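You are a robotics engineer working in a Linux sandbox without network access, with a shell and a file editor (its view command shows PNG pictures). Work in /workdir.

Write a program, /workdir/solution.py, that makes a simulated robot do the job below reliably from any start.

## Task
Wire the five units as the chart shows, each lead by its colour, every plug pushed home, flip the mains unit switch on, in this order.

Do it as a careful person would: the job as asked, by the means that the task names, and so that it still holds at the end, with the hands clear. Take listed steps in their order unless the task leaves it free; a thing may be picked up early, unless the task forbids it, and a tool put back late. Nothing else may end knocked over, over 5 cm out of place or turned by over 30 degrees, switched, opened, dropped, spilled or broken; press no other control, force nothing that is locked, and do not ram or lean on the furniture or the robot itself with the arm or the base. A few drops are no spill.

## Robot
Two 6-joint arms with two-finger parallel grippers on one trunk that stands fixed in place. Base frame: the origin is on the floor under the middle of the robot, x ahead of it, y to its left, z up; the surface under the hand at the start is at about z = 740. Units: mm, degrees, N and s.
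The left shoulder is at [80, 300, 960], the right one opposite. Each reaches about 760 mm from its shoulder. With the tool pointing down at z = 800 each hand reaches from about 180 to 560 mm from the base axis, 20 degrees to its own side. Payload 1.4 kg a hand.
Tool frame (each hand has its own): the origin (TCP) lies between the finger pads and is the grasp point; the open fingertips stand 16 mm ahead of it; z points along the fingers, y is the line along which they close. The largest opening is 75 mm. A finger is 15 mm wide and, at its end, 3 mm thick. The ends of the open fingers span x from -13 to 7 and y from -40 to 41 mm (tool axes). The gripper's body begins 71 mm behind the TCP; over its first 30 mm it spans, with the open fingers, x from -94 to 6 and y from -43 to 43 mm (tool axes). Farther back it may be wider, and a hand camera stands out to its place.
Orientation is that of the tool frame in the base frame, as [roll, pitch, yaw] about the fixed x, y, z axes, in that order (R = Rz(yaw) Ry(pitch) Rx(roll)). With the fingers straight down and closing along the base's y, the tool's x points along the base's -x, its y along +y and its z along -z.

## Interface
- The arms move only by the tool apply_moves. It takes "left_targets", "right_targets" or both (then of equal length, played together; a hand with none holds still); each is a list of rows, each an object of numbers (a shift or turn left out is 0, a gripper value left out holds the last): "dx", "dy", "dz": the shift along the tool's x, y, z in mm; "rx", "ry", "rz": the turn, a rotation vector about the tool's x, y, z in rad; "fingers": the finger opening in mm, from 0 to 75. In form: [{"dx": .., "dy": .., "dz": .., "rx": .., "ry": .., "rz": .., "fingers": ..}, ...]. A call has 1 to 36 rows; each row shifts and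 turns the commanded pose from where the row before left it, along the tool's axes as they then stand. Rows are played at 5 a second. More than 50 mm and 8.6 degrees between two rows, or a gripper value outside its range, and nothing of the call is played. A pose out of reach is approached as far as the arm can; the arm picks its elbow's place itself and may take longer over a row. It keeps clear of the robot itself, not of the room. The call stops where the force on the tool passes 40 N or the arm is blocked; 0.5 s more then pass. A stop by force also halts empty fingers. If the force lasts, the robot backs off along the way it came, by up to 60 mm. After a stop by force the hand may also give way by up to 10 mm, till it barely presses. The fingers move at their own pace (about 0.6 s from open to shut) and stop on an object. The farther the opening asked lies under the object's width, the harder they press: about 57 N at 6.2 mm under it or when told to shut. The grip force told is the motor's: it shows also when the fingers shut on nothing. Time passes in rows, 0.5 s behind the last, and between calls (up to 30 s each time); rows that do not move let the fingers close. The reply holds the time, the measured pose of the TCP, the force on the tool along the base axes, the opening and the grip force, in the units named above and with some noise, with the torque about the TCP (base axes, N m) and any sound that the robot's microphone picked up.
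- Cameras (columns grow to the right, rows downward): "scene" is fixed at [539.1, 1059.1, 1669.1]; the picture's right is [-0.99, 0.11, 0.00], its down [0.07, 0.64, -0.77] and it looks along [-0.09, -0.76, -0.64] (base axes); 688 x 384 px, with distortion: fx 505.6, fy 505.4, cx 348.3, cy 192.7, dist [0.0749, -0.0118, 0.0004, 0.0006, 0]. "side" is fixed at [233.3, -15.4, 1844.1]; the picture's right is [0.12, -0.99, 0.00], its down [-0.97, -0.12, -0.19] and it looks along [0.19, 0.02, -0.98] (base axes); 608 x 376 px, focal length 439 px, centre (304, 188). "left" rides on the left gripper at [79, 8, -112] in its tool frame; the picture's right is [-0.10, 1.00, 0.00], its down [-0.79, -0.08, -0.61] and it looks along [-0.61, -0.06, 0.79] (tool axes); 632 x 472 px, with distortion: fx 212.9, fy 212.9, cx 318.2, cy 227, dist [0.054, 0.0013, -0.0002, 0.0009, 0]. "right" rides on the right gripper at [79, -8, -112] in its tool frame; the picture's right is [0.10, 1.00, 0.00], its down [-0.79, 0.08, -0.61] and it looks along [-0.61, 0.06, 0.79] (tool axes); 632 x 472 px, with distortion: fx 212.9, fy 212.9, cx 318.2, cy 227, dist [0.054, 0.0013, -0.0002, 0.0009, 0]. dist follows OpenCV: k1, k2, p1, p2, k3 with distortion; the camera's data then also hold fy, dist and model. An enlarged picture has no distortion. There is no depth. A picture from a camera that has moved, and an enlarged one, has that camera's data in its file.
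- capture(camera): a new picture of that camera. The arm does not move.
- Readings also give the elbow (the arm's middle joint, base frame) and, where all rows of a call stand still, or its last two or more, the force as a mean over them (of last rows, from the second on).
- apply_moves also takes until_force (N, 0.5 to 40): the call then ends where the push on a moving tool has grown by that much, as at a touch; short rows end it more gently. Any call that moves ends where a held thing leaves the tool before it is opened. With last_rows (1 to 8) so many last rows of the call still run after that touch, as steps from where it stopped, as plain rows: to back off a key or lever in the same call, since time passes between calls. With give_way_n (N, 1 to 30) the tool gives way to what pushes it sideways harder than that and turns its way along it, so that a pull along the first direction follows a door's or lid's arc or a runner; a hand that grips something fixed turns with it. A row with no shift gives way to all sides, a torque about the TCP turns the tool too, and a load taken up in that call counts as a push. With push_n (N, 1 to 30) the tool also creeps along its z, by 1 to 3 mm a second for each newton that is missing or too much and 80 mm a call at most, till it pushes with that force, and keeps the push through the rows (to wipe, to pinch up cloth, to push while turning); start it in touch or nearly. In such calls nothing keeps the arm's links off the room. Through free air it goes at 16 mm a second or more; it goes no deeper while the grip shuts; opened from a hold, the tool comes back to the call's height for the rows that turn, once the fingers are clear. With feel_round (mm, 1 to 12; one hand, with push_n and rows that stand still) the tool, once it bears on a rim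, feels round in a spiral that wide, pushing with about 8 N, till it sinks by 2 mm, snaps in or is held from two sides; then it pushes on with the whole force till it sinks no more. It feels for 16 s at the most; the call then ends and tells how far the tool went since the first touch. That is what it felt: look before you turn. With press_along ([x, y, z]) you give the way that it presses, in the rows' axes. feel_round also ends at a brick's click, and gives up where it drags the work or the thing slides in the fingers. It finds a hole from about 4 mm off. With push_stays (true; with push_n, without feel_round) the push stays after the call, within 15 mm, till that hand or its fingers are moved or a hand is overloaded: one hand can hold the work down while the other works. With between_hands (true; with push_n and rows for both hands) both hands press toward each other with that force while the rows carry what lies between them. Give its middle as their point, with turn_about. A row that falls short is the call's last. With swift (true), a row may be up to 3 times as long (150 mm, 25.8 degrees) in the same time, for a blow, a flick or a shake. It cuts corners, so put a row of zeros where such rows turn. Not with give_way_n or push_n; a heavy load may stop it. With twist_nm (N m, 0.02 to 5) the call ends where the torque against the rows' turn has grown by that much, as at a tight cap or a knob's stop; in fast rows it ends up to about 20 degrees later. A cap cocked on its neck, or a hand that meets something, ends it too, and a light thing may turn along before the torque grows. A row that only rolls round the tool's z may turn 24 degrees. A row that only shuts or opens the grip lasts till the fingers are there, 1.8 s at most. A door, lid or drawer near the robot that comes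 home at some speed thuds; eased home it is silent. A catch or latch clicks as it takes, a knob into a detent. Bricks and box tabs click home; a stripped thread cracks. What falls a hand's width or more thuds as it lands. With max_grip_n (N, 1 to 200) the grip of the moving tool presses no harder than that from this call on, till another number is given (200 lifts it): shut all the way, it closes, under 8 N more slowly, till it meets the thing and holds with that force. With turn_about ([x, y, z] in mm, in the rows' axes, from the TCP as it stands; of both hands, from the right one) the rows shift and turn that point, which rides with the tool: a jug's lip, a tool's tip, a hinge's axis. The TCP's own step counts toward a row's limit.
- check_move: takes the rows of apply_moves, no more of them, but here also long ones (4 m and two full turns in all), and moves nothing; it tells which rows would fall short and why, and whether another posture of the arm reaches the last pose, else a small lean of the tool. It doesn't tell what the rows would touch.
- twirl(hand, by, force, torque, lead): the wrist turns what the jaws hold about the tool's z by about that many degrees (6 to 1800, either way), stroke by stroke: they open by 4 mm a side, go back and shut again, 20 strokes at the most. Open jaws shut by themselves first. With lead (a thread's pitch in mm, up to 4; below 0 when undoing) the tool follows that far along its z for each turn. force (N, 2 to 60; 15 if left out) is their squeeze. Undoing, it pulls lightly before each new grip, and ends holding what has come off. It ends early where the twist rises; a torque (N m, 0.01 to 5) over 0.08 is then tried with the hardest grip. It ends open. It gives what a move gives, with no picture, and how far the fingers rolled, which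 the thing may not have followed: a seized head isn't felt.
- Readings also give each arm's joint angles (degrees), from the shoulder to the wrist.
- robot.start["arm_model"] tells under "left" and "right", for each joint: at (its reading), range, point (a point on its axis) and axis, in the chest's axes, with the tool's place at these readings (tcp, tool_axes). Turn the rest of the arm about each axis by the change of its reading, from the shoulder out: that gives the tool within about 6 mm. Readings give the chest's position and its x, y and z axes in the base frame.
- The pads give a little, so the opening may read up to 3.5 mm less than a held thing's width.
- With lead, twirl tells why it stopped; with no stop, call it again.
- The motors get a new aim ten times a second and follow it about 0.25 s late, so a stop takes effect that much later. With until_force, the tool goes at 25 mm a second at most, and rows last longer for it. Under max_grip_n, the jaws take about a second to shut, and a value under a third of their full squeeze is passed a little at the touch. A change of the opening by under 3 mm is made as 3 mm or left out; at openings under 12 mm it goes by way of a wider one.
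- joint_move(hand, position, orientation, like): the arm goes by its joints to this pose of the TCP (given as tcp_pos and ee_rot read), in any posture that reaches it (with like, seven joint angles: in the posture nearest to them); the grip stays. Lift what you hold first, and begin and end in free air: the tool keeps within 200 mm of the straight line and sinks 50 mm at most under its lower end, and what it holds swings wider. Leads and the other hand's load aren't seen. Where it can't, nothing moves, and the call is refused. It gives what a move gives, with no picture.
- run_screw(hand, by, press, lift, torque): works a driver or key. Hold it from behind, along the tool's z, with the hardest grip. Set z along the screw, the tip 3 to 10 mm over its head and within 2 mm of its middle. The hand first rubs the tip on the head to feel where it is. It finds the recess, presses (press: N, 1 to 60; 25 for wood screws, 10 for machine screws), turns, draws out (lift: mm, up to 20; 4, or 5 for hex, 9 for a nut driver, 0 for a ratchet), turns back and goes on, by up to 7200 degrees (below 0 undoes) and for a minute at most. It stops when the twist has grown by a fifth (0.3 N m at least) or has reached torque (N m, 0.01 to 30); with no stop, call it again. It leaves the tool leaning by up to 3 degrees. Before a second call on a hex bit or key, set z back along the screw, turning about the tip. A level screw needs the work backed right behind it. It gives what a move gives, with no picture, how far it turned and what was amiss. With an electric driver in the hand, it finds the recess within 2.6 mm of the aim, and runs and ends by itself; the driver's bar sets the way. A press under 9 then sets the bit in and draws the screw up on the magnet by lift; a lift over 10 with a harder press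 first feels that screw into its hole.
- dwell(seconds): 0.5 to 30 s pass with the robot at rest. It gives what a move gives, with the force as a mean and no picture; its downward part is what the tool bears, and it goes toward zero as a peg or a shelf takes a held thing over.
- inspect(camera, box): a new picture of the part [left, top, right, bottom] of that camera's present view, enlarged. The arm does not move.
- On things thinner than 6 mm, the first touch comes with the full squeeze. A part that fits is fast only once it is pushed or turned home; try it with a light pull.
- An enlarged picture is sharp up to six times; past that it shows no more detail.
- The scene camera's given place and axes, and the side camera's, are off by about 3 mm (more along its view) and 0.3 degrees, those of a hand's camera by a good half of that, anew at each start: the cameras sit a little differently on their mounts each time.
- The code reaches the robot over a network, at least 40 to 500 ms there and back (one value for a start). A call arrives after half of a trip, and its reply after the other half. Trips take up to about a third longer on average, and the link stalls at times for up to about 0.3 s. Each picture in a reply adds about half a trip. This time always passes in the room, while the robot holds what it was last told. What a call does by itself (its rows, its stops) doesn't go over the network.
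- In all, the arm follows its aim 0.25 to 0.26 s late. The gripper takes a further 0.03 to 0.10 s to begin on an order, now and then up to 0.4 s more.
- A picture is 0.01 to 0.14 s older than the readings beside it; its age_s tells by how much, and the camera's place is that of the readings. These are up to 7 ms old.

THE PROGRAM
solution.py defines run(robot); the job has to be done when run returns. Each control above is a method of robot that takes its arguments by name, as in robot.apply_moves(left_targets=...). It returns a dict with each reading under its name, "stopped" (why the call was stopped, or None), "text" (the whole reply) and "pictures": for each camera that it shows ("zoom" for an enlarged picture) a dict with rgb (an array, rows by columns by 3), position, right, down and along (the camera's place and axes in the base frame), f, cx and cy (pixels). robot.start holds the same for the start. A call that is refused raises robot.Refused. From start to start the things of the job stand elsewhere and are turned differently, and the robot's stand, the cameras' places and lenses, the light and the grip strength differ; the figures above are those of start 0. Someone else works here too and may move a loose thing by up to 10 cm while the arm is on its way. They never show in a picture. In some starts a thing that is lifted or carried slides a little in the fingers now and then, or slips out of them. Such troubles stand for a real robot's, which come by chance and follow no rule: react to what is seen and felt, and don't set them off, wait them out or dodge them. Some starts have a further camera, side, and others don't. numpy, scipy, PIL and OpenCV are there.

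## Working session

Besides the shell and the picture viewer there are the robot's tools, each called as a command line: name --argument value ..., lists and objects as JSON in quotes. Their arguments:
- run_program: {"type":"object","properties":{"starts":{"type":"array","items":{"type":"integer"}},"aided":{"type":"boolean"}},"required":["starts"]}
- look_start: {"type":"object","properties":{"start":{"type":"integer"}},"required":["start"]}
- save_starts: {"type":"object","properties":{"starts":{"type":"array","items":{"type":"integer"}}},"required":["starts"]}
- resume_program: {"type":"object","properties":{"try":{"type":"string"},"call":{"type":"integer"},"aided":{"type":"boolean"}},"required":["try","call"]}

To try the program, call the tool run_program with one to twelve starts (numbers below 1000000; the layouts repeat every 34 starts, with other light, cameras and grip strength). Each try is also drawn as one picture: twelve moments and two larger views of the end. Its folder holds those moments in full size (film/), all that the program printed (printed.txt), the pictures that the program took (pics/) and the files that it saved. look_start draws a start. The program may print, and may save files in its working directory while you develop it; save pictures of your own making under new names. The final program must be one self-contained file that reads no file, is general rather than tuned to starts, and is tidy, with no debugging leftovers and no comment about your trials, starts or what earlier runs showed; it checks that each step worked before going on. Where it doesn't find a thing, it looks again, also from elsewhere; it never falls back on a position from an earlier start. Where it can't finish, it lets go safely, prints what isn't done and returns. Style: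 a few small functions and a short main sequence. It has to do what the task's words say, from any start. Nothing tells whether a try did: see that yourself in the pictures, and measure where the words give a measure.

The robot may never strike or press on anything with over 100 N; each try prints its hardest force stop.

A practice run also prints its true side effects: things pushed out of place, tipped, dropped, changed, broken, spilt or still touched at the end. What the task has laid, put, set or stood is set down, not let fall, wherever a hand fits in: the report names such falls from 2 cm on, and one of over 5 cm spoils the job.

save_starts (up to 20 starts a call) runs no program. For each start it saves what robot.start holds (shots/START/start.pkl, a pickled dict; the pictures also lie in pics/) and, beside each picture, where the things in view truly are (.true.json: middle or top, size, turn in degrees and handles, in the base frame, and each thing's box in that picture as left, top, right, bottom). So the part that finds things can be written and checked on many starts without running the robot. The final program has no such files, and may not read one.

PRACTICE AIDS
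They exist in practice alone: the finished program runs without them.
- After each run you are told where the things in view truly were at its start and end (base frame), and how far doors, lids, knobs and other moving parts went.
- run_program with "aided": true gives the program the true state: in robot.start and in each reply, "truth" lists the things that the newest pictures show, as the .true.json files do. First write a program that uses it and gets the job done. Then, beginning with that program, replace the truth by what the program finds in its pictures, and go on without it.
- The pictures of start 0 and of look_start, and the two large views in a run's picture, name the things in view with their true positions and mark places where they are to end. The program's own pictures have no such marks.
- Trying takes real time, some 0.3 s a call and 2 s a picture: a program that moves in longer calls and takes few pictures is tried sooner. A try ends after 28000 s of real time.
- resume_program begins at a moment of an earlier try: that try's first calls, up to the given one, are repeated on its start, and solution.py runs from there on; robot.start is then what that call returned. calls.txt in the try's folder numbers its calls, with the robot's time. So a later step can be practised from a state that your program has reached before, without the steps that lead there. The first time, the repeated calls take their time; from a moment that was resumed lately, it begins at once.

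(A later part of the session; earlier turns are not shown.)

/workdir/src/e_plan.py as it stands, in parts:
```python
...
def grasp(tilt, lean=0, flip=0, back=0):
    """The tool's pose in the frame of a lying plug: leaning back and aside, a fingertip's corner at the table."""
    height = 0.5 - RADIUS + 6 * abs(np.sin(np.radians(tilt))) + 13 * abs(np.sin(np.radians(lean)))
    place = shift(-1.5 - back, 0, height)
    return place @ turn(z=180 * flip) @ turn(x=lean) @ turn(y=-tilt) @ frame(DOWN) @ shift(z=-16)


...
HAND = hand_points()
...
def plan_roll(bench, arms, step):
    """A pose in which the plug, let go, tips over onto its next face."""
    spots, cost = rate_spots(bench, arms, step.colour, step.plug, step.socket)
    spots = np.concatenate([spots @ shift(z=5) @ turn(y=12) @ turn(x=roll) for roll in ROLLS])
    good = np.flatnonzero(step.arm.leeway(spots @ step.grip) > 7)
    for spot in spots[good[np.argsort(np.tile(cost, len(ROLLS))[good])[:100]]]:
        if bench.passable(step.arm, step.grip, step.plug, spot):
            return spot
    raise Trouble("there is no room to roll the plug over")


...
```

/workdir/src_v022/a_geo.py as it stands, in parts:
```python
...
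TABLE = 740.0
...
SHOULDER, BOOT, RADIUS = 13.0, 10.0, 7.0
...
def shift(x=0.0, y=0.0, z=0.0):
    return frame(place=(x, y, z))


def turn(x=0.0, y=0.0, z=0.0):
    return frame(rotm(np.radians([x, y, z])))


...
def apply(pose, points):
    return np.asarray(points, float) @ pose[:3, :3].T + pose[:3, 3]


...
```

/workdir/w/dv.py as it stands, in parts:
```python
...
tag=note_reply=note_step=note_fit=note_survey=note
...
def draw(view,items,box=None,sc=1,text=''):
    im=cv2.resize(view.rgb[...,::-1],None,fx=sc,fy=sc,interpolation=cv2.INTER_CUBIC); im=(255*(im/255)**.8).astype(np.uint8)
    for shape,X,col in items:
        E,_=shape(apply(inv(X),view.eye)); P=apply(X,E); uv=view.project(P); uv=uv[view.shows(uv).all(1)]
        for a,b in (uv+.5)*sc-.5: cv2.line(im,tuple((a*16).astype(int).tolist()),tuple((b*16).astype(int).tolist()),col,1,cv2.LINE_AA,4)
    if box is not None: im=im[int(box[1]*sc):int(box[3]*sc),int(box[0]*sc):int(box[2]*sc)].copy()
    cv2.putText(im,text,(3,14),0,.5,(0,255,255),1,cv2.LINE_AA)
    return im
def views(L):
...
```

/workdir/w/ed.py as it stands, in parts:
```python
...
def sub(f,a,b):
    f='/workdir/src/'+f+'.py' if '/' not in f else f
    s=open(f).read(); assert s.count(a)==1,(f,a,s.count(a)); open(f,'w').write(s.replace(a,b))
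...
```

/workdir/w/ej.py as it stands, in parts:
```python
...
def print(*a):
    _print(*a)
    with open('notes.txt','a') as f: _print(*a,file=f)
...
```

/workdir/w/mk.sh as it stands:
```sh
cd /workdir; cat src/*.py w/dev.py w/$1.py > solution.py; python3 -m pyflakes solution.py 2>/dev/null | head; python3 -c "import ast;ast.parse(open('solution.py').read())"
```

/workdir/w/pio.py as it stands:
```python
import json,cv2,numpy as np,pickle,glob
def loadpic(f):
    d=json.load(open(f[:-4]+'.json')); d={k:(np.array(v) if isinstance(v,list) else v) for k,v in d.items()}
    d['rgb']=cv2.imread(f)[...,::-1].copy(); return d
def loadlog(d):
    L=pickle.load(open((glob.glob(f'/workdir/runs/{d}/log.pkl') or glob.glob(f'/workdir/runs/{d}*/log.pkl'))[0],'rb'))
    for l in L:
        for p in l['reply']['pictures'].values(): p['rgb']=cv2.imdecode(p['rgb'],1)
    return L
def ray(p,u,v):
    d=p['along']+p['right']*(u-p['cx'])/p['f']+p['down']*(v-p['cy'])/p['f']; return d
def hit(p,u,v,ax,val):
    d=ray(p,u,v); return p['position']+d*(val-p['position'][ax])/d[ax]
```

```bash
cd /workdir && cat src/f_job*; cat w/dev.py w/ej.py w/rs.py
```

```text
# ---------------------------------------------------------------- looking over the table

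# Places of a hand: x, y (to its own side), z, and how far it leans back.
LOOKOUTS = [(260, 210, 1017, 12), (330, 120, 980, 5), (250, 390, 1000, 8), (370, 260, 950, 0)]
PARK = (280, 390, 990, 10)


class Trouble(Exception):
    """A step did not work out."""


def station(arm, x, y, z, tilt):
    return shift(x, y * arm.side, z) @ turn(y=-tilt) @ frame(DOWN)


def look_over(arm, lookout):
    """The whole picture from a lookout, and its middle enlarged."""
    arm.travel(station(arm, *lookout))
    if arm.opening > 3:
        arm.grip(0)
    views = [arm.look(), arm.zoom(apply(arm.pose, (0, 0, 280)), 2)]
    arm.hide_in(*views)
    return views


def find_row(arms):
    """The row's pose, from where each hand's camera finds itself against the row."""
    for lookout in LOOKOUTS:
        sights = [look_over(arm, lookout) for arm in arms]
        guess = guess_row([views[0] for views in sights])
        fits = [sight_row(views, guess, doubt=20) for views in sights]
        note("row", [round(share, 2) for _, share in fits])
        if min(share for _, share in fits) > 0.75:
            read = np.array([arm.pose[:2, 3] @ (1, 1j) for arm in arms])
            seen = np.array([(inv(row) @ arm.pose)[:2, 3] @ (1, 1j) for arm, (row, _) in zip(arms, fits)])
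            yaw = np.angle((read[0] - read[1]) / (seen[0] - seen[1]))
            origin = read.mean() - seen.mean() * np.exp(1j * yaw)
            note("row", origin, np.degrees(yaw))
            return shift(origin.real, origin.imag, TABLE) @ turn(z=np.degrees(yaw))
    raise Trouble("the units were not found")


def map_side(bench, arm, lookout):
    """The colour maps of what one hand sees of the table from a lookout."""
    tag(arm, "survey", set(bench.filled), bench.row)
    views = look_over(arm, lookout)
    row, share = sight_row(views, bench.row, filled=bench.filled)
    for view in views:
        view.move(bench.row @ inv(row) if share > 0.65 else np.eye(4))
        for box in bench.boxes():
            view.hide(apply(bench.row, corners(*box.T)))
    return {colour: image * (MAP[..., 1] * arm.side > -110) for colour, image in colour_maps(views).items()}


def survey(bench, arms):
    """Note where the leads and their loose plugs lie now. While a plug is missing, look from other places too."""
    found, bench.maps = {colour: [] for colour in CHART}, dict.fromkeys(CHART, 0)
    for lookout in LOOKOUTS:
        for arm in arms:
            maps = map_side(bench, arm, lookout)
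            for colour, image in maps.items():
                bench.maps[colour] = np.maximum(bench.maps[colour], image * (MAP[..., 1] * arm.side >= 0))
                found[colour] += [bench.judge(colour, score, pose)
                                  for score, pose in plug_candidates(image, sum(maps.values()) - image)
                                  if pose[1, 3] * arm.side > -70]
        plugs = [(score, colour, pose) for colour in CHART
                 for score, pose in best_plugs(found[colour], len(bench.free(colour)))]
        if sum(score > 1.25 for score, _, _ in plugs) + len(bench.filled) == len(SOCKETS):
            break
    bench.loose = [(colour, pose) for score, colour, pose in plugs if score > 1.0]
    for colour, pose in bench.loose:  # a pin shines like a white lead
        ends = map_pixels(apply(pose, corners((SHOULDER + 6, SHOULDER + PIN[colour]), [0], [0]))).round().astype(int)
        cv2.line(bench.maps["white"], *ends.tolist(), 0, 9)
    note_survey(bench, arms, found)


# ---------------------------------------------------------------- taking and laying down a plug

BLUE_WIDTH = 13.6  # a blue plug that the fingers find narrower lies on its side
COARSE, FINE = (1.5, 0.9, 0.55, 0.3), (0.5, 0.35, 0.25, 0.18)


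def holds(arm, grip):
    least, most = (0.5, 11) if by_lead(grip) else (11.3, 15.5)
    return least < arm.opening < most


def make_room(arms, arm, poses):
    """Take the other arm aside if this one is to come near the middle."""
    if min(apply(pose, point)[1] * arm.side for pose in poses for point in (arm.wrist, (0, 0, 0))) < 90:
        other = arms[arm is arms[0]]
        other.travel(station(other, *PARK))


def hover(arm, colour, plug, grip, height, doubt, least=0.6):
    """Bring the open hand over a lying plug. Gives the view from there and the plug's pose in it, or None."""
    tag(arm, "hover", colour, plug, grip)
    arm.settle(shift(z=height) @ plug @ grip, fingers=OPENING)
    view, seen, share = arm.zoom(plug[:3, 3], 4), None, 0.0
    for wide in doubt * np.array([1, 1.4, 1.8]):
        if share < 0.8:
            fit = sight_plug(view, colour, plug, (wide, wide, doubt / 2, 5, 3, doubt * 0.8), COARSE)
            seen, share = max((seen, share), fit, key=lambda fit: fit[1]) if seen is not None else fit
    note("hover", round(share, 2), d6(gap(seen, plug)).round(1))
    return view, shift(*seen[:3, 3]) @ turn(z=heading(seen)) if share > least else None


def spot_plug(bench, step):
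    """Make sure of a plug from close by. Gives its pose as the hand's camera sees it."""
    colour, plug, arm, grip = step.colour, step.plug, step.arm, step.grip
    view, seen = hover(arm, colour, shift(z=-5) @ plug, grip, 41, 10, 0.48 if bench.setbacks[colour] else 0.6)
    if step.tug:
        return plug @ shift(0, lead_aside(view, colour, shift(z=-5) @ plug), -5)
    if seen is None:
        bench.blanks.append((colour, plug))
        raise Trouble("no plug where one was seen")
    if lies_reversed(view, colour, seen):
        bench.turned.append((colour, shift(*plug[:3, 3]) @ turn(z=heading(seen) + 180)))
        raise Trouble("the plug lies the other way round")
    if by_lead(grip):
        return seen @ shift(y=lead_aside(view, colour, seen))
    _, nearer = hover(arm, colour, seen, grip, 21, 4)
    return seen if nearer is None else nearer


def take(bench, step):
    """Come down round a plug and grip it. Where other leads are in the way, come down behind it,
    comb them off it and draw it back out from under them."""
    plug, arm, grip = step.plug, step.arm, step.grip
    crowded = bench.clutter(apply(plug, PLUGPRINT)[None], step.colour)[0] > 0.03
    ways = (24, 42, 0) if crowded != bench.setbacks[step.colour] % 2 else (0, 24, 42)
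    arm.travel(shift(z=110) @ plug @ grip)
    for behind in (0,) if by_lead(grip) else ways:
        if behind and not bench.fits(arm, np.array([plug @ shift(-behind) @ grip])).all():
            continue
        seen = spot_plug(bench, step)
        tag(arm, "take")
        stops = [shift(*arm.sag[:2], z) @ seen @ shift(-back - 3) @ grip
                 for z, back in ((21, behind), (-9, behind), (-9, 0))]
        arm.play(through([arm.aim, *stops], 4))
        if behind:
            arm.glide(shift(*(seen @ grip - arm.pose)[:2, 3]) @ arm.aim, 4)
        if abs(grip[2, 1]) > 0.1:  # leaning fingers would leave the table as they close
            arm.play(arm.shake([shift(z=-4) @ arm.aim] * 8, 0.7, 0.3), 10 if by_lead(grip) else 19)
        note("take", behind, d6(gap(arm.pose, seen @ grip)).round(1))
        arm.grip(0)
        note("width", arm.opening)
        if holds(arm, grip):
            if behind:
                arm.glide(shift(z=3) @ seen @ shift(-behind) @ grip, 4)
            return seen @ shift(-behind)
        arm.grip(OPENING)
        arm.glide(shift(z=45) @ arm.aim, 10)
    raise Trouble("the fingers did not close on the plug")


def sight_held(arm, colour, grip):
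    """The pose, in the tool's frame, of a plug that has just been gripped."""
    tag(arm, "held", colour, grip)
    expected = arm.pose @ inv(grip)
    view = arm.zoom(apply(expected, (15, 0, 0)), 4)
    plug, share = sight_plug(view, colour, expected, (3, 1.5, 2, 5, 3, 1.5), FINE)
    note("held", round(share, 2), d6(gap(inv(expected) @ plug, np.eye(4))).round(1))
    if plug_colour(view, plug) != colour:
        raise Trouble("the fingers hold another plug")
    return inv(arm.pose) @ plug


def follow(arm, grip, stops):
    """Take a plug through these poses, a stretch at a time. Gives False if the hand is held back on the way."""
    poses = through([arm.aim, *(pose @ grip for pose in stops)], 14)
    for first in range(0, len(poses), 5):
        arm.play(poses[first:first + 5])
        if not holds(arm, grip):
            raise Trouble("the plug slipped out of the fingers")
        if arm.held_back(24):
            note("SNAG", (arm.aim - arm.pose)[:3, 3].round())
            ease(arm)
            return False
    return True


def carry(bench, arm, grip, start, end):
    """Carry a plug low over the table; if it catches in a lead's loop, lift it out of that."""
    tag(arm, "carry")
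    low = bench.route(start, end)
    if not (follow(arm, grip, low)
            or follow(arm, grip, bench.route(arm.pose @ inv(grip), end, 2.5 * CARRY)[:3] + low[2:])):
        raise Trouble("the plug was held back on its way")


def let_go(arm, back=0):
    """Open the fingers and rise."""
    arm.grip(OPENING)
    arm.glide(shift(-back, 0, 50) @ arm.aim, 12)
    arm.glide(shift(-back, 0, 55) @ arm.aim, 30)


def lay_down(bench, arm):
    """Put what the hand holds on the table, clear of the units."""
    tag(arm, "recover")
    ease(arm)
    if 0.5 < arm.opening < OPENING - 4:
        tips = apply(arm.pose, (0, 0, 16))
        back = np.clip(apply(inv(bench.row), tips)[0] + 110, 0, 110) if tips[2] > TABLE + 15 else 0
        arm.glide(shift(-back) @ arm.aim, 8)
        arm.glide(shift(z=TABLE - 12 - tips[2]) @ arm.aim, 6)


# ---------------------------------------------------------------- plugging in

def sight_fit(bench, arm, colour, socket, mouth, held):
    """Look at the socket and at the plug in the hand. Gives the socket's mouth as seen, the plug in the tool's frame
    and the tool's pose at which the plug's tip just enters."""
    tag(arm, "fit", colour, socket, mouth, held)
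    expected = arm.pose @ held
    whole, near = arm.look(), arm.zoom(apply(expected, (15, 0, 0)), 4)
    plug, plug_share = fit_edges([near], plug_shape(colour), expected, expected, (0.7, 0.5, 0.5, 3, 1, 0.5), (5, 3, 3))
    slid, slid_share = sight_plug(near, colour, expected, (3, 1, 2, 5, 5, 1), FINE)
    if slid_share > plug_share + 0.15:
        note("slid", plug_share, slid_share)
        plug, plug_share = slid, slid_share
    arm.hide_in(whole, near)
    for view in (whole, near):
        view.hide(apply(plug, corners((-40, SHOULDER), (-8, 8), (-8, 8))))
        view.hide(apply(plug, corners((0, SHOULDER + PIN[colour]), (-4, 4), (-4, 4))))
    mouth, share = sight_row([whole, near], mouth, (0, SOCKETS[socket], SOCKET_Z), bench.filled, doubt=5)
    note_fit(bench, arm, colour, socket, mouth, held, plug, plug_share, share)
    if share < 0.5 or plug_share < 0.3:
        raise Trouble("the plug or its socket was not seen")
    held = inv(arm.pose) @ plug
    way = gap(before(mouth, colour, 0) @ inv(unrolled(held)), arm.pose)
    way[:3] = bench.row[:3, :3] @ mouth[:3, :3].T @ way[:3]
    return mouth, held, moved(arm.pose, way)


def press(arm, bases, point, axis, forces, rock=0, swift=False):
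    """Push on a point of the tool with these forces in turn, rocking it by that torque (N mm) so that it can't jam."""
    torques = RANDOM.uniform(-1, 1, (len(bases), 3)) * (0.5, 1, 1) * rock
    torques[-1] = 0
    poses = [arm.pressing(base, point, axis * force, torque) for base, force, torque in zip(bases, forces, torques)]
    arm.play(arm.shake(poses[:-1], 0.9, 0.7) + poses[-1:], swift=swift)


def advance(arm, start, axis, force, give=0.25):
    """How far the tool has gone along the axis, without what the arm gives (mm for each N) under that force."""
    return (arm.pose - start)[:3, 3] @ axis - give * force * (not arm.stopped)


def feel_in(arm, entry, axis, tip, wide):
    """Rub the pin over its socket's mouth, then push. Gives whether it went in."""
    def push(start, depth, force, heights):
        bases = [shift(*axis * depth) @ shift(z=height) @ start for height in heights]
        press(arm, bases, tip, axis, [force] * len(bases), 25 * (force - 3))
        note("  feel", force, round(advance(arm, entry, axis, force), 1), d6(gap(arm.pose, entry)).round(1), arm.force, arm.sounds)
        return advance(arm, entry, axis, force)

    tag(arm, "feel")
    touch = push(moved(entry, arm.sag), 0, 3, [0] * 9)
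    off = (arm.pose - entry)[:3, 3] - (0, 0, 1.5)
    start = shift(*np.clip(axis * (off @ axis) - off, -6, 6) * 0.7) @ moved(entry, arm.sag)
    depth = push(start, touch, 3, np.interp(np.linspace(0, 4, 17), range(5), (0, -wide, 0, wide, 0)))
    depth = push(start, depth, 8, [0] * 7)
    if depth > min(touch + 0.7, 7):
        depth = push(start, depth, 13, [0] * 9)
    return "snap" in arm.sounds or depth > np.clip(touch + 1.8, 2.5, 7)


def push_home(arm, grip, entry, axis, tip):
    """Push a pin that has entered ever harder, till it snaps home. Gives whether it did.

    The hard pushes are short, since the arm gives up where it is held far off its aim for long."""
    tag(arm, "push")
    depth = advance(arm, entry, axis, 13)
    for peak in (16, 19, 22, 25, 28, 28, 31, 31, 34, 34, 34, 36):
        if "snap" in arm.sounds or depth < -1 or not holds(arm, grip):
            break
        rest = min(peak, 17)
        forces = [rest] + [peak, peak, rest, rest] * 3
        press(arm, [shift(*axis * depth) @ moved(entry, arm.sag)] * len(forces), tip, axis, forces, 450, peak > 22)
        depth = advance(arm, entry, axis, rest)
        note("  push", peak, round(depth, 1), d6(gap(arm.pose, entry)).round(1), arm.force, arm.sounds, (arm.stopped or "")[25:60])
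    ease(arm)
    return "snap" in arm.sounds


def ease(arm):
    """Stop pushing."""
    arm.play([arm.pose])
    arm.play([arm.pose])


def plug_in(bench, step, held):
    """Line the held plug up with its socket by sight and push it home."""
    colour, socket, arm, grip = step.colour, step.socket, step.arm, step.grip
    mouth, axis = shift(z=-5) @ bench.mouth(socket), bench.row[:3, 0]
    entry = before(mouth, colour, 0) @ inv(unrolled(held))
    arm.sag = np.zeros(6)
    arm.sounds.discard("snap")
    for first, aside, wide in ((22, 0, 3), (8, 1.5, 6), (8, -1.5, 6), (14, 0, 8)):
        for distance in (first, 5, 5, 5):
            arm.settle(shift(*-axis * distance) @ entry)
            if arm.held_back(28) or not holds(arm, grip):
                raise Trouble("the plug was lost or held back before its socket")
            mouth, held, entry = sight_fit(bench, arm, colour, socket, mouth, held)
            if distance != first and abs((arm.pose - entry)[1, 3]) < 3.5:
                break
        tip, entry = apply(held, (SHOULDER + PIN[colour], 0, 0)), shift(y=aside) @ entry
        if feel_in(arm, entry, axis, tip, wide):
            home = push_home(arm, grip, entry, axis, tip)
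            if home or advance(arm, entry, axis, 0) > 5:
                note("HOME" if home else "NO SNAP")
                bench.filled.add(socket)
                (bench.latched if home else bench.unsure).add(socket)
                return let_go(arm, 20)
        note("MISS")
        ease(arm)
    raise Trouble("the plug did not go in")


def sight_seated(bench, arm, colour, socket, grip):
    """Look down on a socket. Gives its mouth as seen, and the plug in it or None."""
    tag(arm, "seated", colour, socket)
    mouth, place = shift(z=-5) @ bench.mouth(socket), before(np.eye(4), colour, -0.7 * PIN[colour])
    arm.settle(shift(z=36) @ mouth @ place @ grip, fingers=OPENING)
    whole, near = arm.look(), arm.zoom((mouth @ place)[:3, 3], 4)
    arm.hide_in(whole, near)
    mouth, share = sight_row([whole, near], mouth, (0, SOCKETS[socket], SOCKET_Z), bench.filled)
    if share < 0.5:
        raise Trouble("the socket was not seen")
    plug, share = sight_plug(near, colour, mouth @ place, (PIN[colour] / 2, 0.7, 0.7, 5, 3, 2), COARSE)
    note("seated", socket, round(share, 2), d6(gap(inv(mouth) @ plug @ shift(SHOULDER), np.eye(4))).round(1))
    return mouth, plug if share > 0.55 and norm((inv(mouth) @ plug)[1:3, 3]) < 6 else None


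def push_again(bench, arm, grip, socket, mouth, plug):
    """Push a plug that stands out of its socket home with a fresh grip; if that keeps failing, draw it out."""
    colour, axis, goal = colour_of(socket), bench.row[:3, 0], shift(*plug[:3, 3]) @ frame(mouth[:3, :3]) @ grip
    arm.settle(shift(z=20) @ goal)
    arm.glide(moved(shift(z=-2) @ goal, arm.sag), 4)
    arm.grip(0)
    note("regrip", d6(gap(arm.pose, goal)).round(1), arm.opening)
    arm.sounds.discard("snap")
    if not holds(arm, grip):
        raise Trouble("the fingers did not close on the plug")
    _, held, entry = sight_fit(bench, arm, colour, socket, mouth, sight_held(arm, colour, grip))
    if push_home(arm, grip, entry, axis, apply(held, (SHOULDER + PIN[colour], 0, 0))):
        return bench.latched.add(socket)
    if bench.setbacks[socket] % 2:
        arm.play(arm.shake(line(arm.aim, shift(*-axis * 100) @ arm.aim, 4), 0.9, 0.9))
        ease(arm)
        note("DRAWN", round(advance(arm, entry, axis, 0), 1))
        if advance(arm, entry, axis, 0) < -3:
            lay_down(bench, arm)
    raise Trouble("the plug is not home")


def secure(bench, arms, socket, arm, grip):
    """Look at a plug that may not be home, and push it in if it stands out or has never snapped."""
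    over = shift(z=100) @ before(bench.mouth(socket), colour_of(socket), 0) @ grip
    make_room(arms, arm, [over])
    arm.travel(over)
    mouth, plug = sight_seated(bench, arm, colour_of(socket), socket, grip)
    if plug is None or apply(inv(mouth) @ plug, (SHOULDER, 0, 0))[0] < -2:
        bench.latched.discard(socket)
    if plug is None:
        bench.filled.remove(socket)
    elif socket not in bench.latched:
        push_again(bench, arm, grip, socket, mouth, plug)
    bench.unsure.remove(socket)


def handle(bench, arms, step):
    """Take a plug and put it into its socket or on the spot. Gives whether it went in."""
    colour, plug, socket, arm, grip, spot, _ = step
    end = before(bench.mouth(socket), colour, 25) if spot is None else spot
    note_step(step)
    make_room(arms, arm, [plug @ grip, end @ grip])
    seen = take(bench, step)
    if colour == "blue" and spot is None and arm.opening < BLUE_WIDTH:
        end = spot = plan_roll(bench, arms, step)
        note("ROLL", spot[:3, 3], d6(gap(spot, np.eye(4)))[3:])
        make_room(arms, arm, [end @ grip])
    held = sight_held(arm, colour, grip) if spot is None else None
    carry(bench, arm, grip, seen, end)
    if spot is None:
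        plug_in(bench, step, held)
    else:
        arm.glide(shift(z=-14) @ spot @ grip, 6)
        let_go(arm)
    return spot is None


def try_plug(bench, arms, step):
    try:
        bench.moves[step.colour] = 0 if handle(bench, arms, step) else bench.moves[step.colour] + 1
        bench.setbacks[step.colour] = 0
        bench.blanks.clear()
        bench.turned.clear()
    except Trouble as trouble:
        print(f"{step.colour} lead: {trouble}")
        bench.setbacks[step.colour] += 1
        lay_down(bench, step.arm)
        let_go(step.arm, 10)


def try_socket(bench, arms, socket):
    options = pushers(bench, arms, colour_of(socket), socket)
    arm, grip = options[bench.setbacks[socket] % len(options)]
    try:
        secure(bench, arms, socket, arm, grip)
    except Trouble as trouble:
        print(f"{socket} socket: {trouble}")
        bench.setbacks[socket] += 1
    let_go(arm, 20)


def wire(bench, arms):
    """Handle plug after plug, with a new look over the table before each. After a pop, check all that are in."""
    for _ in range(LIMIT):
        if any("pop" in arm.sounds for arm in arms):
            note("POP")
            bench.unsure |= bench.filled
        for arm in arms:
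            arm.sounds.clear()
        if bench.unsure:
            try_socket(bench, arms, min(bench.unsure, key=lambda socket: (bench.setbacks[socket], SOCKETS[socket])))
        elif len(bench.filled) < len(SOCKETS):
            survey(bench, arms)
            step = next_step(bench, arms)
            if step:
                try_plug(bench, arms, step)
            else:
                bench.blanks.clear()
    missing = sorted(set(SOCKETS) - bench.filled | bench.unsure)
    if missing:
        raise Trouble(f"no plug is home in {', '.join(missing)}, and the switch is left off")


LIMIT = 45

# ---------------------------------------------------------------- the switch

KNOB, THROW = (45.0, 0.0, 87.0), 9.0  # the middle of the knob's way in the row's frame; on is to the right


def sight_knob(bench, arm, height):
    """Look at the switch. Gives the middle of its way as the hand's camera sees it, and where along it the knob is."""
    tag(arm, "knob")
    middle = bench.row @ shift(*KNOB)
    arm.settle(shift(-45, 0, height) @ middle @ grasp(42), fingers=40)
    views = [arm.look(), arm.zoom(middle[:3, 3], 3)]
    arm.hide_in(*views)
    seen, share = sight_row(views, middle, KNOB, bench.filled)
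    across = np.arange(-24.0, 25)
    points = apply(seen, corners([-7], across, (-3, 0, 3)))
    red = sample(likeness(views[1].rgb, "red"), views[1].project(points)[None]).reshape(-1, 3).mean(1)
    note("knob", round(share, 2), round(float(red.sum()), 1), round(red @ across / (red.sum() + 1e-6), 1), d6(gap(seen, middle)))
    if share < 0.55 or red.sum() < 5:
        return None, None
    way = bench.row[:3, :3] @ seen[:3, :3].T @ (seen - arm.pose)[:3, 3]
    return frame(bench.row[:3, :3], arm.pose[:3, 3] + way), red @ across / red.sum()


def slide_knob(arm, start, axis, way):
    """Grip the knob at this pose of the tool and push it ever harder, till it has gone its way and stands."""
    arm.settle(shift(z=25) @ start)
    arm.glide(moved(shift(z=-3) @ start, arm.sag), 4)
    arm.grip(0)
    note("knob grip", d6(gap(arm.pose, start)), arm.opening)
    start, gone = arm.pose, [0, 0]
    for peak in (6, 10, 14, 18, 22, 26, 30) if 7 < arm.opening < 16 else ():
        forces = [min(peak, 17), *[peak] * 4, *[min(peak, 17)] * 2]
        press(arm, [shift(*axis * gone[-1]) @ start] * len(forces), (0, 0, 9), axis, forces)
        gone.append(advance(arm, start, axis, forces[-1], give=0.6))
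        note("  slide", peak, round(gone[-1], 1), d6(gap(arm.pose, start)).round(1), arm.force, arm.stopped)
        if gone[-2] > way - 3 and gone[-1] - gone[-2] < 1.5:
            break
    ease(arm)
    arm.grip(40)
    arm.glide(shift(z=40) @ arm.aim, 12)


def switch_on(bench, arms):
    """Slide the knob over till it is seen at the end of its way."""
    middle, grip = bench.row @ shift(*KNOB), grasp(42)
    arm = arms[int(middle[1, 3] < 0)]
    make_room(arms, arm, [middle @ grip])
    arm.travel(shift(-45, 0, 70) @ middle @ grip)
    for height in (35, 35, 45, 28, 55, 35):
        middle, place = sight_knob(bench, arm, height)
        if middle is not None and place < 1 - THROW:
            return
        if middle is not None:
            slide_knob(arm, middle @ shift(y=place) @ grip, -bench.row[:3, 1], place + THROW)
    raise Trouble("the switch was not seen to be on")


def main(robot):
    arms = [Arm(robot, "left"), Arm(robot, "right")]
    try:
        bench = Bench(find_row(arms))
        wire(bench, arms)
        switch_on(bench, arms)
        print("All plugs are home and the switch is on.")
    except Trouble as trouble:
        print(f"Not done: {trouble}.")
    for arm in arms:
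        arm.travel(station(arm, *PARK))
import time, pickle
np.set_printoptions(precision=2,suppress=True,linewidth=200)
LOG=[]
def d6(v): return np.asarray(v)*[1,1,1,57.3,57.3,57.3]
class Logged:
    """records every call"""
    def __init__(s,robot): s.r=robot; s.start=robot.start; s.Refused=robot.Refused; s.tag=''
    def __getattr__(s,n):
        def f(**k):
            r=getattr(s.r,n)(**k); c=dict(r)
            c['pictures']=pack(r)
            LOG.append(dict(call=n,args=k,tag=s.tag,reply=c))
            return r
        return f
def pack(r): return {k:{**v,'rgb':cv2.imencode('.jpg',v['rgb'],[1,97,cv2.IMWRITE_JPEG_SAMPLING_FACTOR,cv2.IMWRITE_JPEG_SAMPLING_FACTOR_444])[1]} for k,v in r.get('pictures',{}).items()}
def save_log(robot):
    pickle.dump([dict(call='start',args={},tag='',reply={**robot.start,'pictures':pack(robot.start)})]+LOG,open('log.pkl','wb'))
def extra(r):
    return ' | '.join(l for l in r['text'].split('\n') if not l.startswith(('left','right','chest','clock')))
def show(tag,a):
    print(len(LOG),tag,a.reply['clock'],a.pose[:3,3],a.reply[a.hand+'_ee_rot'],'F',a.force,a.reply[a.hand+'_wrist_torque'],a.opening,a.stopped or '',extra(a.reply))
def run(robot):
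    robot=Logged(robot); t0=time.time()
    try: main(robot)
    finally: save_log(robot); print('real',round(time.time()-t0))


def clock():
    return next((l['reply']['clock'] for l in LOG[::-1] if 'clock' in l['reply']),0)
def note(*a):
    with open('notes.txt','a') as f: _print(len(LOG),'t%.0f'%clock(),*[str(x).replace('np.float64','').replace('np.float32','') for x in a],file=f)
_print=print
def print(*a):
    _print(*a)
    with open('notes.txt','a') as f: _print(*a,file=f)
def tag(arm,*a): arm.robot.tag=a
def true_plugs(things):
    out=[]
    for t in things:
        if t['name'].endswith(' plug'):
            c=t['name'].split()[0]; P=frame(rotm([0,0,np.radians(t['yaw']+90)]),t['centre'])@shift(t['size'][2]/2-PIN[c]-13); out.append((c,P,t))
    return out
def note_survey(bench,arms,found):
    T=[p for l in LOG[-8:] for p in true_plugs(l['reply'].get('truth',[]) or []) if l['tag'][:1]==('survey',)]
    s=''
    for c in CHART:
        for k,(score,P) in enumerate(best_plugs(found[c],len(bench.free(c))+1)):
            s+=' %s%s(%.0f,%.0f|%.0f %.2f'%('' if k<len(bench.free(c)) else '~',c[0],*P[:2,3],heading(P),score)
            m=[Q for n,Q,t in T if n==c]
            if m and k<len(bench.free(c)):
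                Q=min(m,key=lambda Q:apart(P,Q)); e=d6(gap(P,Q))
                if norm(e[:2])>10 or abs(e[5])>15 or abs(e[2])>3: s+=' !%.0f,%.0f,%.0f|%.0f'%(*e[:3],e[5])
            s+=')'
    note('survey',s)
def note_fit(bench,arm,colour,socket,mouth,held,plug,ps,share):
    T=[t for c,P,t in true_plugs(LOG[-1]['reply'].get('truth',[]) or []) if c==colour and t['centre'][2]>760]
    T=sorted(T,key=lambda t:abs(t['centre'][1]-bench.mouth(socket)[1,3]))[:1]
    note('fit',round(ps,2),round(share,2),'tip',d6(gap(inv(mouth)@plug@shift(13+PIN[colour]),np.eye(4))).round(1),'dheld',d6(gap(inv(held)@inv(arm.pose)@plug,np.eye(4))).round(1),[(t['centre'],t['yaw'],t['tilt']) for t in T])
def note_reply(arm,reply): arm.force=np.array(reply[arm.hand+'_ft_force']); arm.reply=reply
def note_step(s):
    note("==",s.colour,s.plug[:2,3],round(heading(s.plug)),s.socket,s.arm.hand,d6(gap(s.grip@inv(frame(DOWN)),np.eye(4)))[3:],"" if s.spot is None else (s.spot[:2,3],round(heading(s.spot)),'LEAD'*int(by_lead(s.grip))+' TUG'*s.tug))
from dv import *
# rs.py run call : state for resuming the whole program from that call
run,idx=sys.argv[1],int(sys.argv[2]); L=loadlog(run); A={}
for i,l,arm in aims(L[:idx+1]): A[arm.hand]=arm.aim
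t=next(l['tag'] for l in L[idx+1:] if l['tag'][:1]==('survey',))
pickle.dump(dict(start=L[0]['reply'],aims=A,filled=t[1],row=t[2]),open('w/state.pkl','wb')); print(t[1],L[idx]['tag'][:1],L[idx+1]['tag'][:1])
open('w/er.py','w').write(open('w/ej.py').read()+'''
def main(robot):
    global LIMIT,ROLLS
    P=pickle.load(open('/workdir/w/state.pkl','rb'))
    class F: start=P['start']
    arms=[Arm(F,h) for h in('left','right')]
    for arm in arms: arm.robot=robot; arm.read(robot.start); arm.aim=P['aims'][arm.hand]
    bench=Bench(P['row']); bench.filled=set(P['filled']); bench.latched=set(P['filled'])
    '''+(sys.argv[3] if len(sys.argv)>3 else '')+'''
    try: wire(bench,arms)
    except Trouble as t: print(t)
''')
```

```bash
cd /workdir && ls runs | tail -30 && grep -n "survey\|==" runs/022_start11/notes.txt | cut -c1-260 | sed -n 1,30p; sed -n 460,474p runs/022_start11/calls.txt | cut -c1-150; cat w/dv.py
```

```text
018_start2
018_start3
018_start5
018_start6
018_start7
019_start12
019_start13
019_start15
019_start16
019_start17
019_start4
019_start8
019_start9
020_start17
020_start19
020_start20
020_start22
020_start23
020_start24
020_start25
020_start26
021_start26
022_start0
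022_start1
022_start11
022_start17
022_start21
022_start26
022_start27
022_start28
3:14 t11 survey  y(424,54|-70 1.57 !-7,1,0|179) y(338,262|120 1.53 !1,-4,0|-177) ~y(408,122|90 0.88) g(476,-62|80 1.54) g(438,-306|-100 1.52 !-13,-6,0|-2) w(374,96|-100 1.58) w(442,364|80 1.55) ~w(234,216|80 1.18) r(248,-202|-100 1.59 !-10,-2,0|-1) r(294,64|80
5:14 t11 == green [476. -62.] 80 MOTOR right [  0. -40.   0.] 
23:54 t86 survey  y(424,54|-70 1.56 !-7,1,0|179) y(340,258|120 1.52 !3,-8,0|-177) ~y(408,122|90 0.90) g(410,-324|-70 1.56 !-10,-6,-1|6) w(374,96|-100 1.56) w(442,360|70 1.53) ~w(226,122|-100 1.19) r(248,-202|-100 1.59 !-10,-2,0|-1) r(294,64|80 1.58) ~r(286,20|
25:54 t86 == green [ 410. -324.] -70 COIL right [  0. -40.   0.] 
46:95 t166 survey  y(424,54|-70 1.57 !-7,1,0|179) y(340,258|120 1.53 !3,-8,0|-177) ~y(408,122|90 0.90) w(374,96|-100 1.57) w(442,362|70 1.55) ~w(226,122|-100 1.19) r(248,-202|-100 1.59 !-10,-2,0|-1) r(294,64|80 1.59) ~r(286,22|50 0.82) b(324,-174|-90 1.47) b(3
48:95 t166 == yellow [424.  54.] -70 START left [  0. -40.   0.] 
63:132 t230 survey  y(316,318|140 1.42 !6,-4,0|177) ~y(410,260|-30 0.92) w(374,96|-100 1.57) w(442,362|70 1.54) ~w(226,124|-100 1.19) r(294,64|80 1.59) r(248,-202|-100 1.58 !-10,-2,0|-1) ~r(284,18|50 0.81) b(324,-174|-90 1.49) b(310,178|90 1.43)
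65:132 t230 == yellow [316. 318.] 140 KEY left [  0.     0.   180.01] (array([381.78, 278.  ]), 60, '')
71:154 t264 survey  y(344,322|110 1.54 !2,-5,0|-179) ~y(362,266|-80 1.08) w(374,96|-100 1.58) w(442,362|70 1.54) ~w(226,126|-100 1.18) r(248,-202|-100 1.59 !-10,-2,0|-1) r(294,64|80 1.59) ~r(284,18|50 0.82) b(324,-174|-90 1.50) b(310,178|90 1.43)
73:154 t264 == yellow [344. 322.] 110 KEY left [  0. -20.   0.] (array([381.78, 282.  ]), 0, '')
79:177 t299 survey  y(384,292|30 1.59 !-4,-3,0|180) ~y(384,242|-180 1.01) w(374,96|-100 1.57) w(442,362|70 1.53) ~w(226,126|-100 1.18) r(248,-202|-100 1.59 !-10,-2,0|-1) r(294,64|80 1.58) ~r(286,22|50 0.83) b(324,-174|-90 1.49) b(310,180|90 1.44)
81:177 t299 == yellow [384. 292.] 30 KEY left [  0. -40.   0.] 
105:220 t379 survey  ~y(458,286|-110 1.12) w(374,94|-100 1.57) w(442,362|70 1.55) ~w(226,126|-100 1.19) r(248,-200|-100 1.59) r(294,64|80 1.58) ~r(286,20|50 0.82) b(324,-174|-90 1.44) b(310,178|90 1.41)
106:220 t379 == white [442. 362.] 70 SUPPLY left [  0. -40.   0.] 
121:256 t442 survey  ~y(450,276|-110 1.09) w(348,10|-100 1.57) ~w(232,212|80 1.18) r(248,-200|-100 1.59) r(294,64|80 1.59) ~r(292,42|-90 0.85) b(324,-176|-80 1.44) b(306,182|80 1.42) ~b(298,44|90 0.84)
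123:256 t442 == white [348.  10.] -100 LOGIC left [  0. -40.   0.] 
137:292 t502 survey  ~y(458,252|150 1.07) ~w(228,124|-90 1.21) r(248,-202|-100 1.59 !-10,-2,0|-1) r(294,64|80 1.58) ~r(292,42|-90 0.86) b(324,-176|-80 1.44) b(306,182|70 1.43) ~b(298,44|90 0.84)
139:292 t502 == red [294.  64.] 80 LOAD right [  0. -40.   0.] 
166:349 t622 survey  ~y(456,254|150 1.07) ~w(232,210|80 1.17) r(290,-116|-130 1.58) ~r(402,-20|-160 0.80) b(342,-144|-120 1.52) b(502,12|20 1.00 !-11,-92,-2|-64) ~b(510,88|90 0.93)
167:349 t622 == red [ 290. -116.] -130 POWER left [  0. -20.   0.] (array([ 404.16, -114.66]), 0, '')
173:373 t659 survey  ~y(456,254|150 1.06) ~w(226,120|-100 1.18) r(388,-118|-40 1.57) ~r(356,-76|-110 0.89) b(342,-142|-120 1.51) b(502,12|20 1.02 !-11,-92,-2|-64) ~b(510,88|90 0.97)
174:373 t659 == red [ 388. -118.] -40 POWER right [  0. -40.   0.] 
188:407 t718 survey  ~y(448,274|-110 1.08) ~w(226,124|-100 1.19) ~r(438,-12|-160 0.97) b(342,-140|-120 1.50) b(502,12|20 1.01 !-11,-92,-2|-64) ~b(408,-36|40 0.98)
189:407 t718 == blue [502.  12.] 20 STEP left [  0. -20.   0.] (array([438.7,  21.3]), 0, 'LEAD')
198:435 t758 survey  ~y(456,254|150 1.07) ~w(226,120|-100 1.18) ~r(422,-10|140 0.90) b(326,-160|-110 1.56) b(480,72|-70 0.99 !-4,-15,-1|-153) ~b(488,12|-70 0.99)
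199:435 t758 == blue [ 326. -160.] -110 PULSE left [  0. -40.   0.] 
213:471 t817 survey  ~y(450,276|-110 1.08) ~w(226,122|-100 1.19) ~r(490,28|10 0.51) b(464,120|30 1.39 !-2,-3,0|-25) ~b(382,-18|140 0.89)
214:471 t817 == blue [464. 120.] 30 STEP left [  0. -40.   0.] 
237:520 t909 survey  ~y(456,254|150 1.09) ~w(224,126|-100 1.15) ~r(410,-16|110 0.97) b(498,140|10 1.50 !-7,-5,0|-160) ~b(458,88|-90 0.92)
238:520 t909 == blue [498. 140.] 10 STEP left [  0. -40.   0.] 
460 807.6 s apply_moves
461 808.4 s apply_moves
462 809.4 s apply_moves
463 811.0 s apply_moves
464 812.0 s apply_moves
465 813.5 s joint_move
466 814.5 s apply_moves
467 814.6 s capture
468 814.7 s inspect
469 817.0 s joint_move
470 817.1 s capture
471 817.3 s inspect
472 819.5 s joint_move
473 820.8 s joint_move
474 825.0 s apply_moves
import sys; sys.path.insert(0,'/workdir/w')
from pio import *; from mont import mont; from tr import truth
np.set_printoptions(precision=2,suppress=True,linewidth=200)
for f in sorted(glob.glob('/workdir/src/*.py')): exec(compile(open(f).read(),f,'exec'))
def note(*a): pass
tag=note_reply=note_step=note_fit=note_survey=note
def rpose(r,h): return frame(Rotation.from_euler('xyz',r[h+'_ee_rot'],degrees=True).as_matrix(),r[h+'_tcp_pos'])
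def d6(v): return np.asarray(v)*[1,1,1,57.3,57.3,57.3]
def draw(view,items,box=None,sc=1,text=''):
    im=cv2.resize(view.rgb[...,::-1],None,fx=sc,fy=sc,interpolation=cv2.INTER_CUBIC); im=(255*(im/255)**.8).astype(np.uint8)
    for shape,X,col in items:
        E,_=shape(apply(inv(X),view.eye)); P=apply(X,E); uv=view.project(P); uv=uv[view.shows(uv).all(1)]
        for a,b in (uv+.5)*sc-.5: cv2.line(im,tuple((a*16).astype(int).tolist()),tuple((b*16).astype(int).tolist()),col,1,cv2.LINE_AA,4)
    if box is not None: im=im[int(box[1]*sc):int(box[3]*sc),int(box[0]*sc):int(box[2]*sc)].copy()
    cv2.putText(im,text,(3,14),0,.5,(0,255,255),1,cv2.LINE_AA)
    return im
def views(L):
    last={}
    for i,l in enumerate(L):
        r=l['reply']
        if 'left_tcp_pos' in r: last=r
        if l['call'] in('capture','inspect'):
            h=l['args']['camera']; v=View(list(r['pictures'].values())[0]); v.i=i; v.tag=l['tag']; v.call=l['call']; v.hand=h; v.truth=r.get('truth'); v.last=last
            if h in('left','right'):
                v.tool=rpose(last,h); v.width=last[h+'_width']
            yield v
def mask(v):
    for p in hand_parts(v.width): v.hide(apply(v.tool,p))
    return v
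def true_plug(t):
    c=t['name'].split()[0]
    return frame(rotm([0,0,np.radians(t['yaw']+90)]),t['centre'])@turn(y=90-t["tilt"])@shift(t['size'][2]/2-PIN[c]-13)
def true_row(L):
    for l in L:
        for t in l['reply'].get('truth') or []:
            if 'switch' in t['name'] and t['now']<.5: return shift(t['centre'][0]-45,t['centre'][1]-8.5,740)
def fits(L):
    V=list(views(L))
    for a,b in zip(V,V[1:]):
        if a.tag and a.tag[0]=='fit' and a.call=='capture' and b.call=='inspect': yield a,b
class Fake:
    def __init__(s,L): s.start=L[0]['reply']
def aims(L):
    """yields (i, call, hand, aim, pose, arm) for each move"""
    R=Fake(L); arms={h:Arm(R,h) for h in('left','right')}
    for i,l in enumerate(L):
        a=l['args']; r=l['reply']
        if l['call']=='joint_move': h=a['hand']; arms[h].aim=frame(Rotation.from_euler('xyz',a['orientation'],degrees=True).as_matrix(),a['position'])
        elif l['call']=='apply_moves':
            h='left' if 'left_targets' in a else 'right'
            for row in a[h+'_targets']: arms[h].aim=arms[h].aim@nudge(np.array([row.get(k,0) for k in('dx','dy','dz','rx','ry','rz')],float))
        else: continue
        arms[h].read(r); yield i,l,arms[h]
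```

```bash
cd /workdir && cat w/sv.py w/mont.py | head -60; python3 - <<'E'
import sys; sys.path.insert(0,'w')
from dv import *
L=loadlog('022_start11')
ims=[]
for v in views(L):
    if v.call=='inspect' and v.tag[:2] in(('hover','blue'),('held','blue')) and v.i<600:
        ims.append(draw(v,[],text='%d %s'%(v.i,v.tag[0])))
print(len(ims))
ims=[cv2.resize(i,(420,314)) for i in ims[:12]]
while len(ims)%4: ims.append(ims[0]*0)
cv2.imwrite('w/m.png',np.vstack([np.hstack(ims[i:i+4]) for i in range(0,len(ims),4)]))
E
```

```text
from dv import *
# sv.py run,idx.. : the table from above at the surveys that end before these calls
ims=[]; G=np.stack(np.broadcast_arrays(*np.ogrid[570:240:-1.3,400:-400:-1.3],TABLE+12),-1)
for a in sys.argv[1:]:
  run,*idx=a.split(','); L=loadlog(run); V=[v for v in views(L) if v.tag[:1]==('survey',)]
  for i in map(int,idx):
    k=min(range(0,len(V),4),key=lambda k:abs(V[k+3].i-i)); im=np.zeros(G.shape,np.uint8)
    for pair in(V[k:k+2],V[k+2:k+4]):
        _,filled,row=pair[0].tag; [mask(v) for v in pair]; r,sh=sight_row(pair,row,filled=filled)
        for v in pair:
            v.move(row@inv(r)); v.hidden[:]=0; px=v.project(G); ok=v.shows(px)&(G[...,1]*(1 if v.hand=='left' else -1)>=0); im[ok]=sample(v.rgb,px)[ok]
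    im=(255*(im[...,::-1]/255)**.7).astype(np.uint8); cv2.putText(im,f'{run} {V[k+3].i}',(3,248),0,.5,(0,255,255),1,cv2.LINE_AA); ims.append(im)
cv2.imwrite('w/m.png',mont(ims,2))
import pickle,sys,cv2,numpy as np
def mont(ims,cols):
    h=max(i.shape[0] for i in ims); w=max(i.shape[1] for i in ims)
    rows=(len(ims)+cols-1)//cols
    o=np.zeros((rows*h,cols*w,3),np.uint8)
    for k,i in enumerate(ims):
        o[k//cols*h:k//cols*h+i.shape[0],k%cols*w:k%cols*w+i.shape[1]]=i
    return o
if __name__=='__main__':
    cam=sys.argv[1]; ims=[]
    for s in sys.argv[2:]:
        d=pickle.load(open(f'shots/{s}/start.pkl','rb'))
        if cam not in d['pictures']: print('no',s); continue
        im=d['pictures'][cam]['rgb'][...,::-1].copy()
        cv2.putText(im,s,(5,25),0,0.9,(0,255,255),2); ims.append(im)
    cv2.imwrite('w/m.png',mont(ims,3))
13
```

View /workdir/w/m.png

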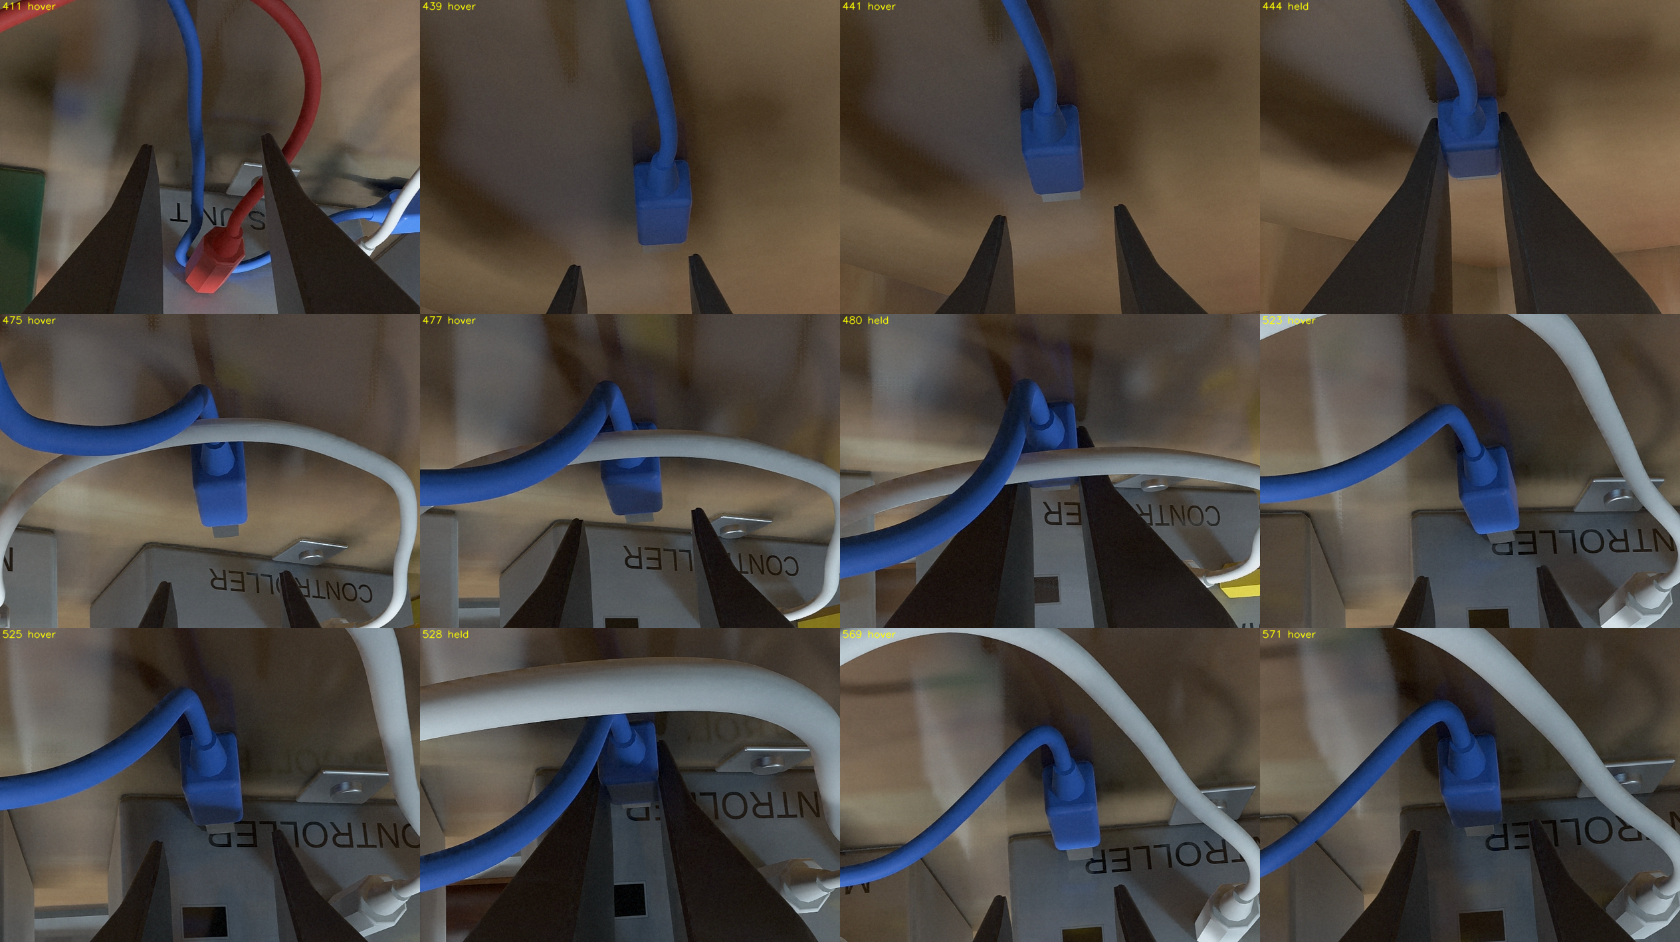

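```bash
cd /workdir && cat w/ed.py && python3 - <<'E'
import sys; sys.path.insert(0,'w')
from dv import *
g=grasp(40)
for z,p in((5,12),(8,20),(10,20),(10,25)):
  for r in(66,-66,60):
    S=shift(z=TABLE+RADIUS)@shift(z=z)@turn(y=p)@turn(x=r); P=apply(S@g,HAND); k=P[:,2].argmin()
    far=HAND[:,2]<-60
    print(z,p,r,P[k,2].round(1),HAND[k].round(),P[far,2].min().round(1),'tip',apply(S,(26,0,0))[2].round(1))
E
```

```text
import re
def sub(f,a,b):
    f='/workdir/src/'+f+'.py' if '/' not in f else f
    s=open(f).read(); assert s.count(a)==1,(f,a,s.count(a)); open(f,'w').write(s.replace(a,b))
def put(f,name,new):
    """replace a top-level def or a method"""
    f='/workdir/src/'+f+'.py' if '/' not in f else f
    s=open(f).read(); m=re.search(r'^( *)def '+name+r'\(.*\n(?:(?:\1 +.*)?\n)*',s,re.M); assert m,name
    old=m.group(0); tail=old[len(old.rstrip('\n')):]
    open(f,'w').write(s[:m.start()]+new.strip('\n')+tail+s[m.end():])
5 12 66 735.5 [  6. -17.  16.] 750.4 tip 746.6
5 12 -66 735.5 [ 6. 17. 16.] 750.4 tip 746.6
5 12 60 735.7 [  6. -17.  16.] 757.7 tip 746.6
8 20 66 739.8 [ -6. -17.  16.] 760.5 tip 746.1
8 20 -66 739.8 [-6. 17. 16.] 760.5 tip 746.1
8 20 60 740.2 [  6. -17.  16.] 768.7 tip 746.1
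10 20 66 741.8 [ -6. -17.  16.] 762.5 tip 748.1
10 20 -66 741.8 [-6. 17. 16.] 762.5 tip 748.1
10 20 60 742.2 [  6. -17.  16.] 770.7 tip 748.1
10 25 66 742.1 [ -6. -17.  16.] 760.6 tip 746.0
10 25 -66 742.1 [-6. 17. 16.] 760.6 tip 746.0
10 25 60 742.9 [ -6. -17.  16.] 772.3 tip 746.0
```

```bash
cd /workdir && python3 - <<'E'
import sys; sys.path.insert(0,'w')
from ed import *
sub('e_plan','shift(z=5) @ turn(y=12)','shift(z=7) @ turn(y=16)')
E
python3 w/rs.py 022_start11 464 "ROLLS=(66,); LIMIT=4" && sh w/mk.sh er
```

```text
{'POWER', 'PULSE', 'LOAD', 'LOGIC', 'START', 'SUPPLY', 'COIL', 'KEY', 'MOTOR'} ('push',) ('survey',)
```

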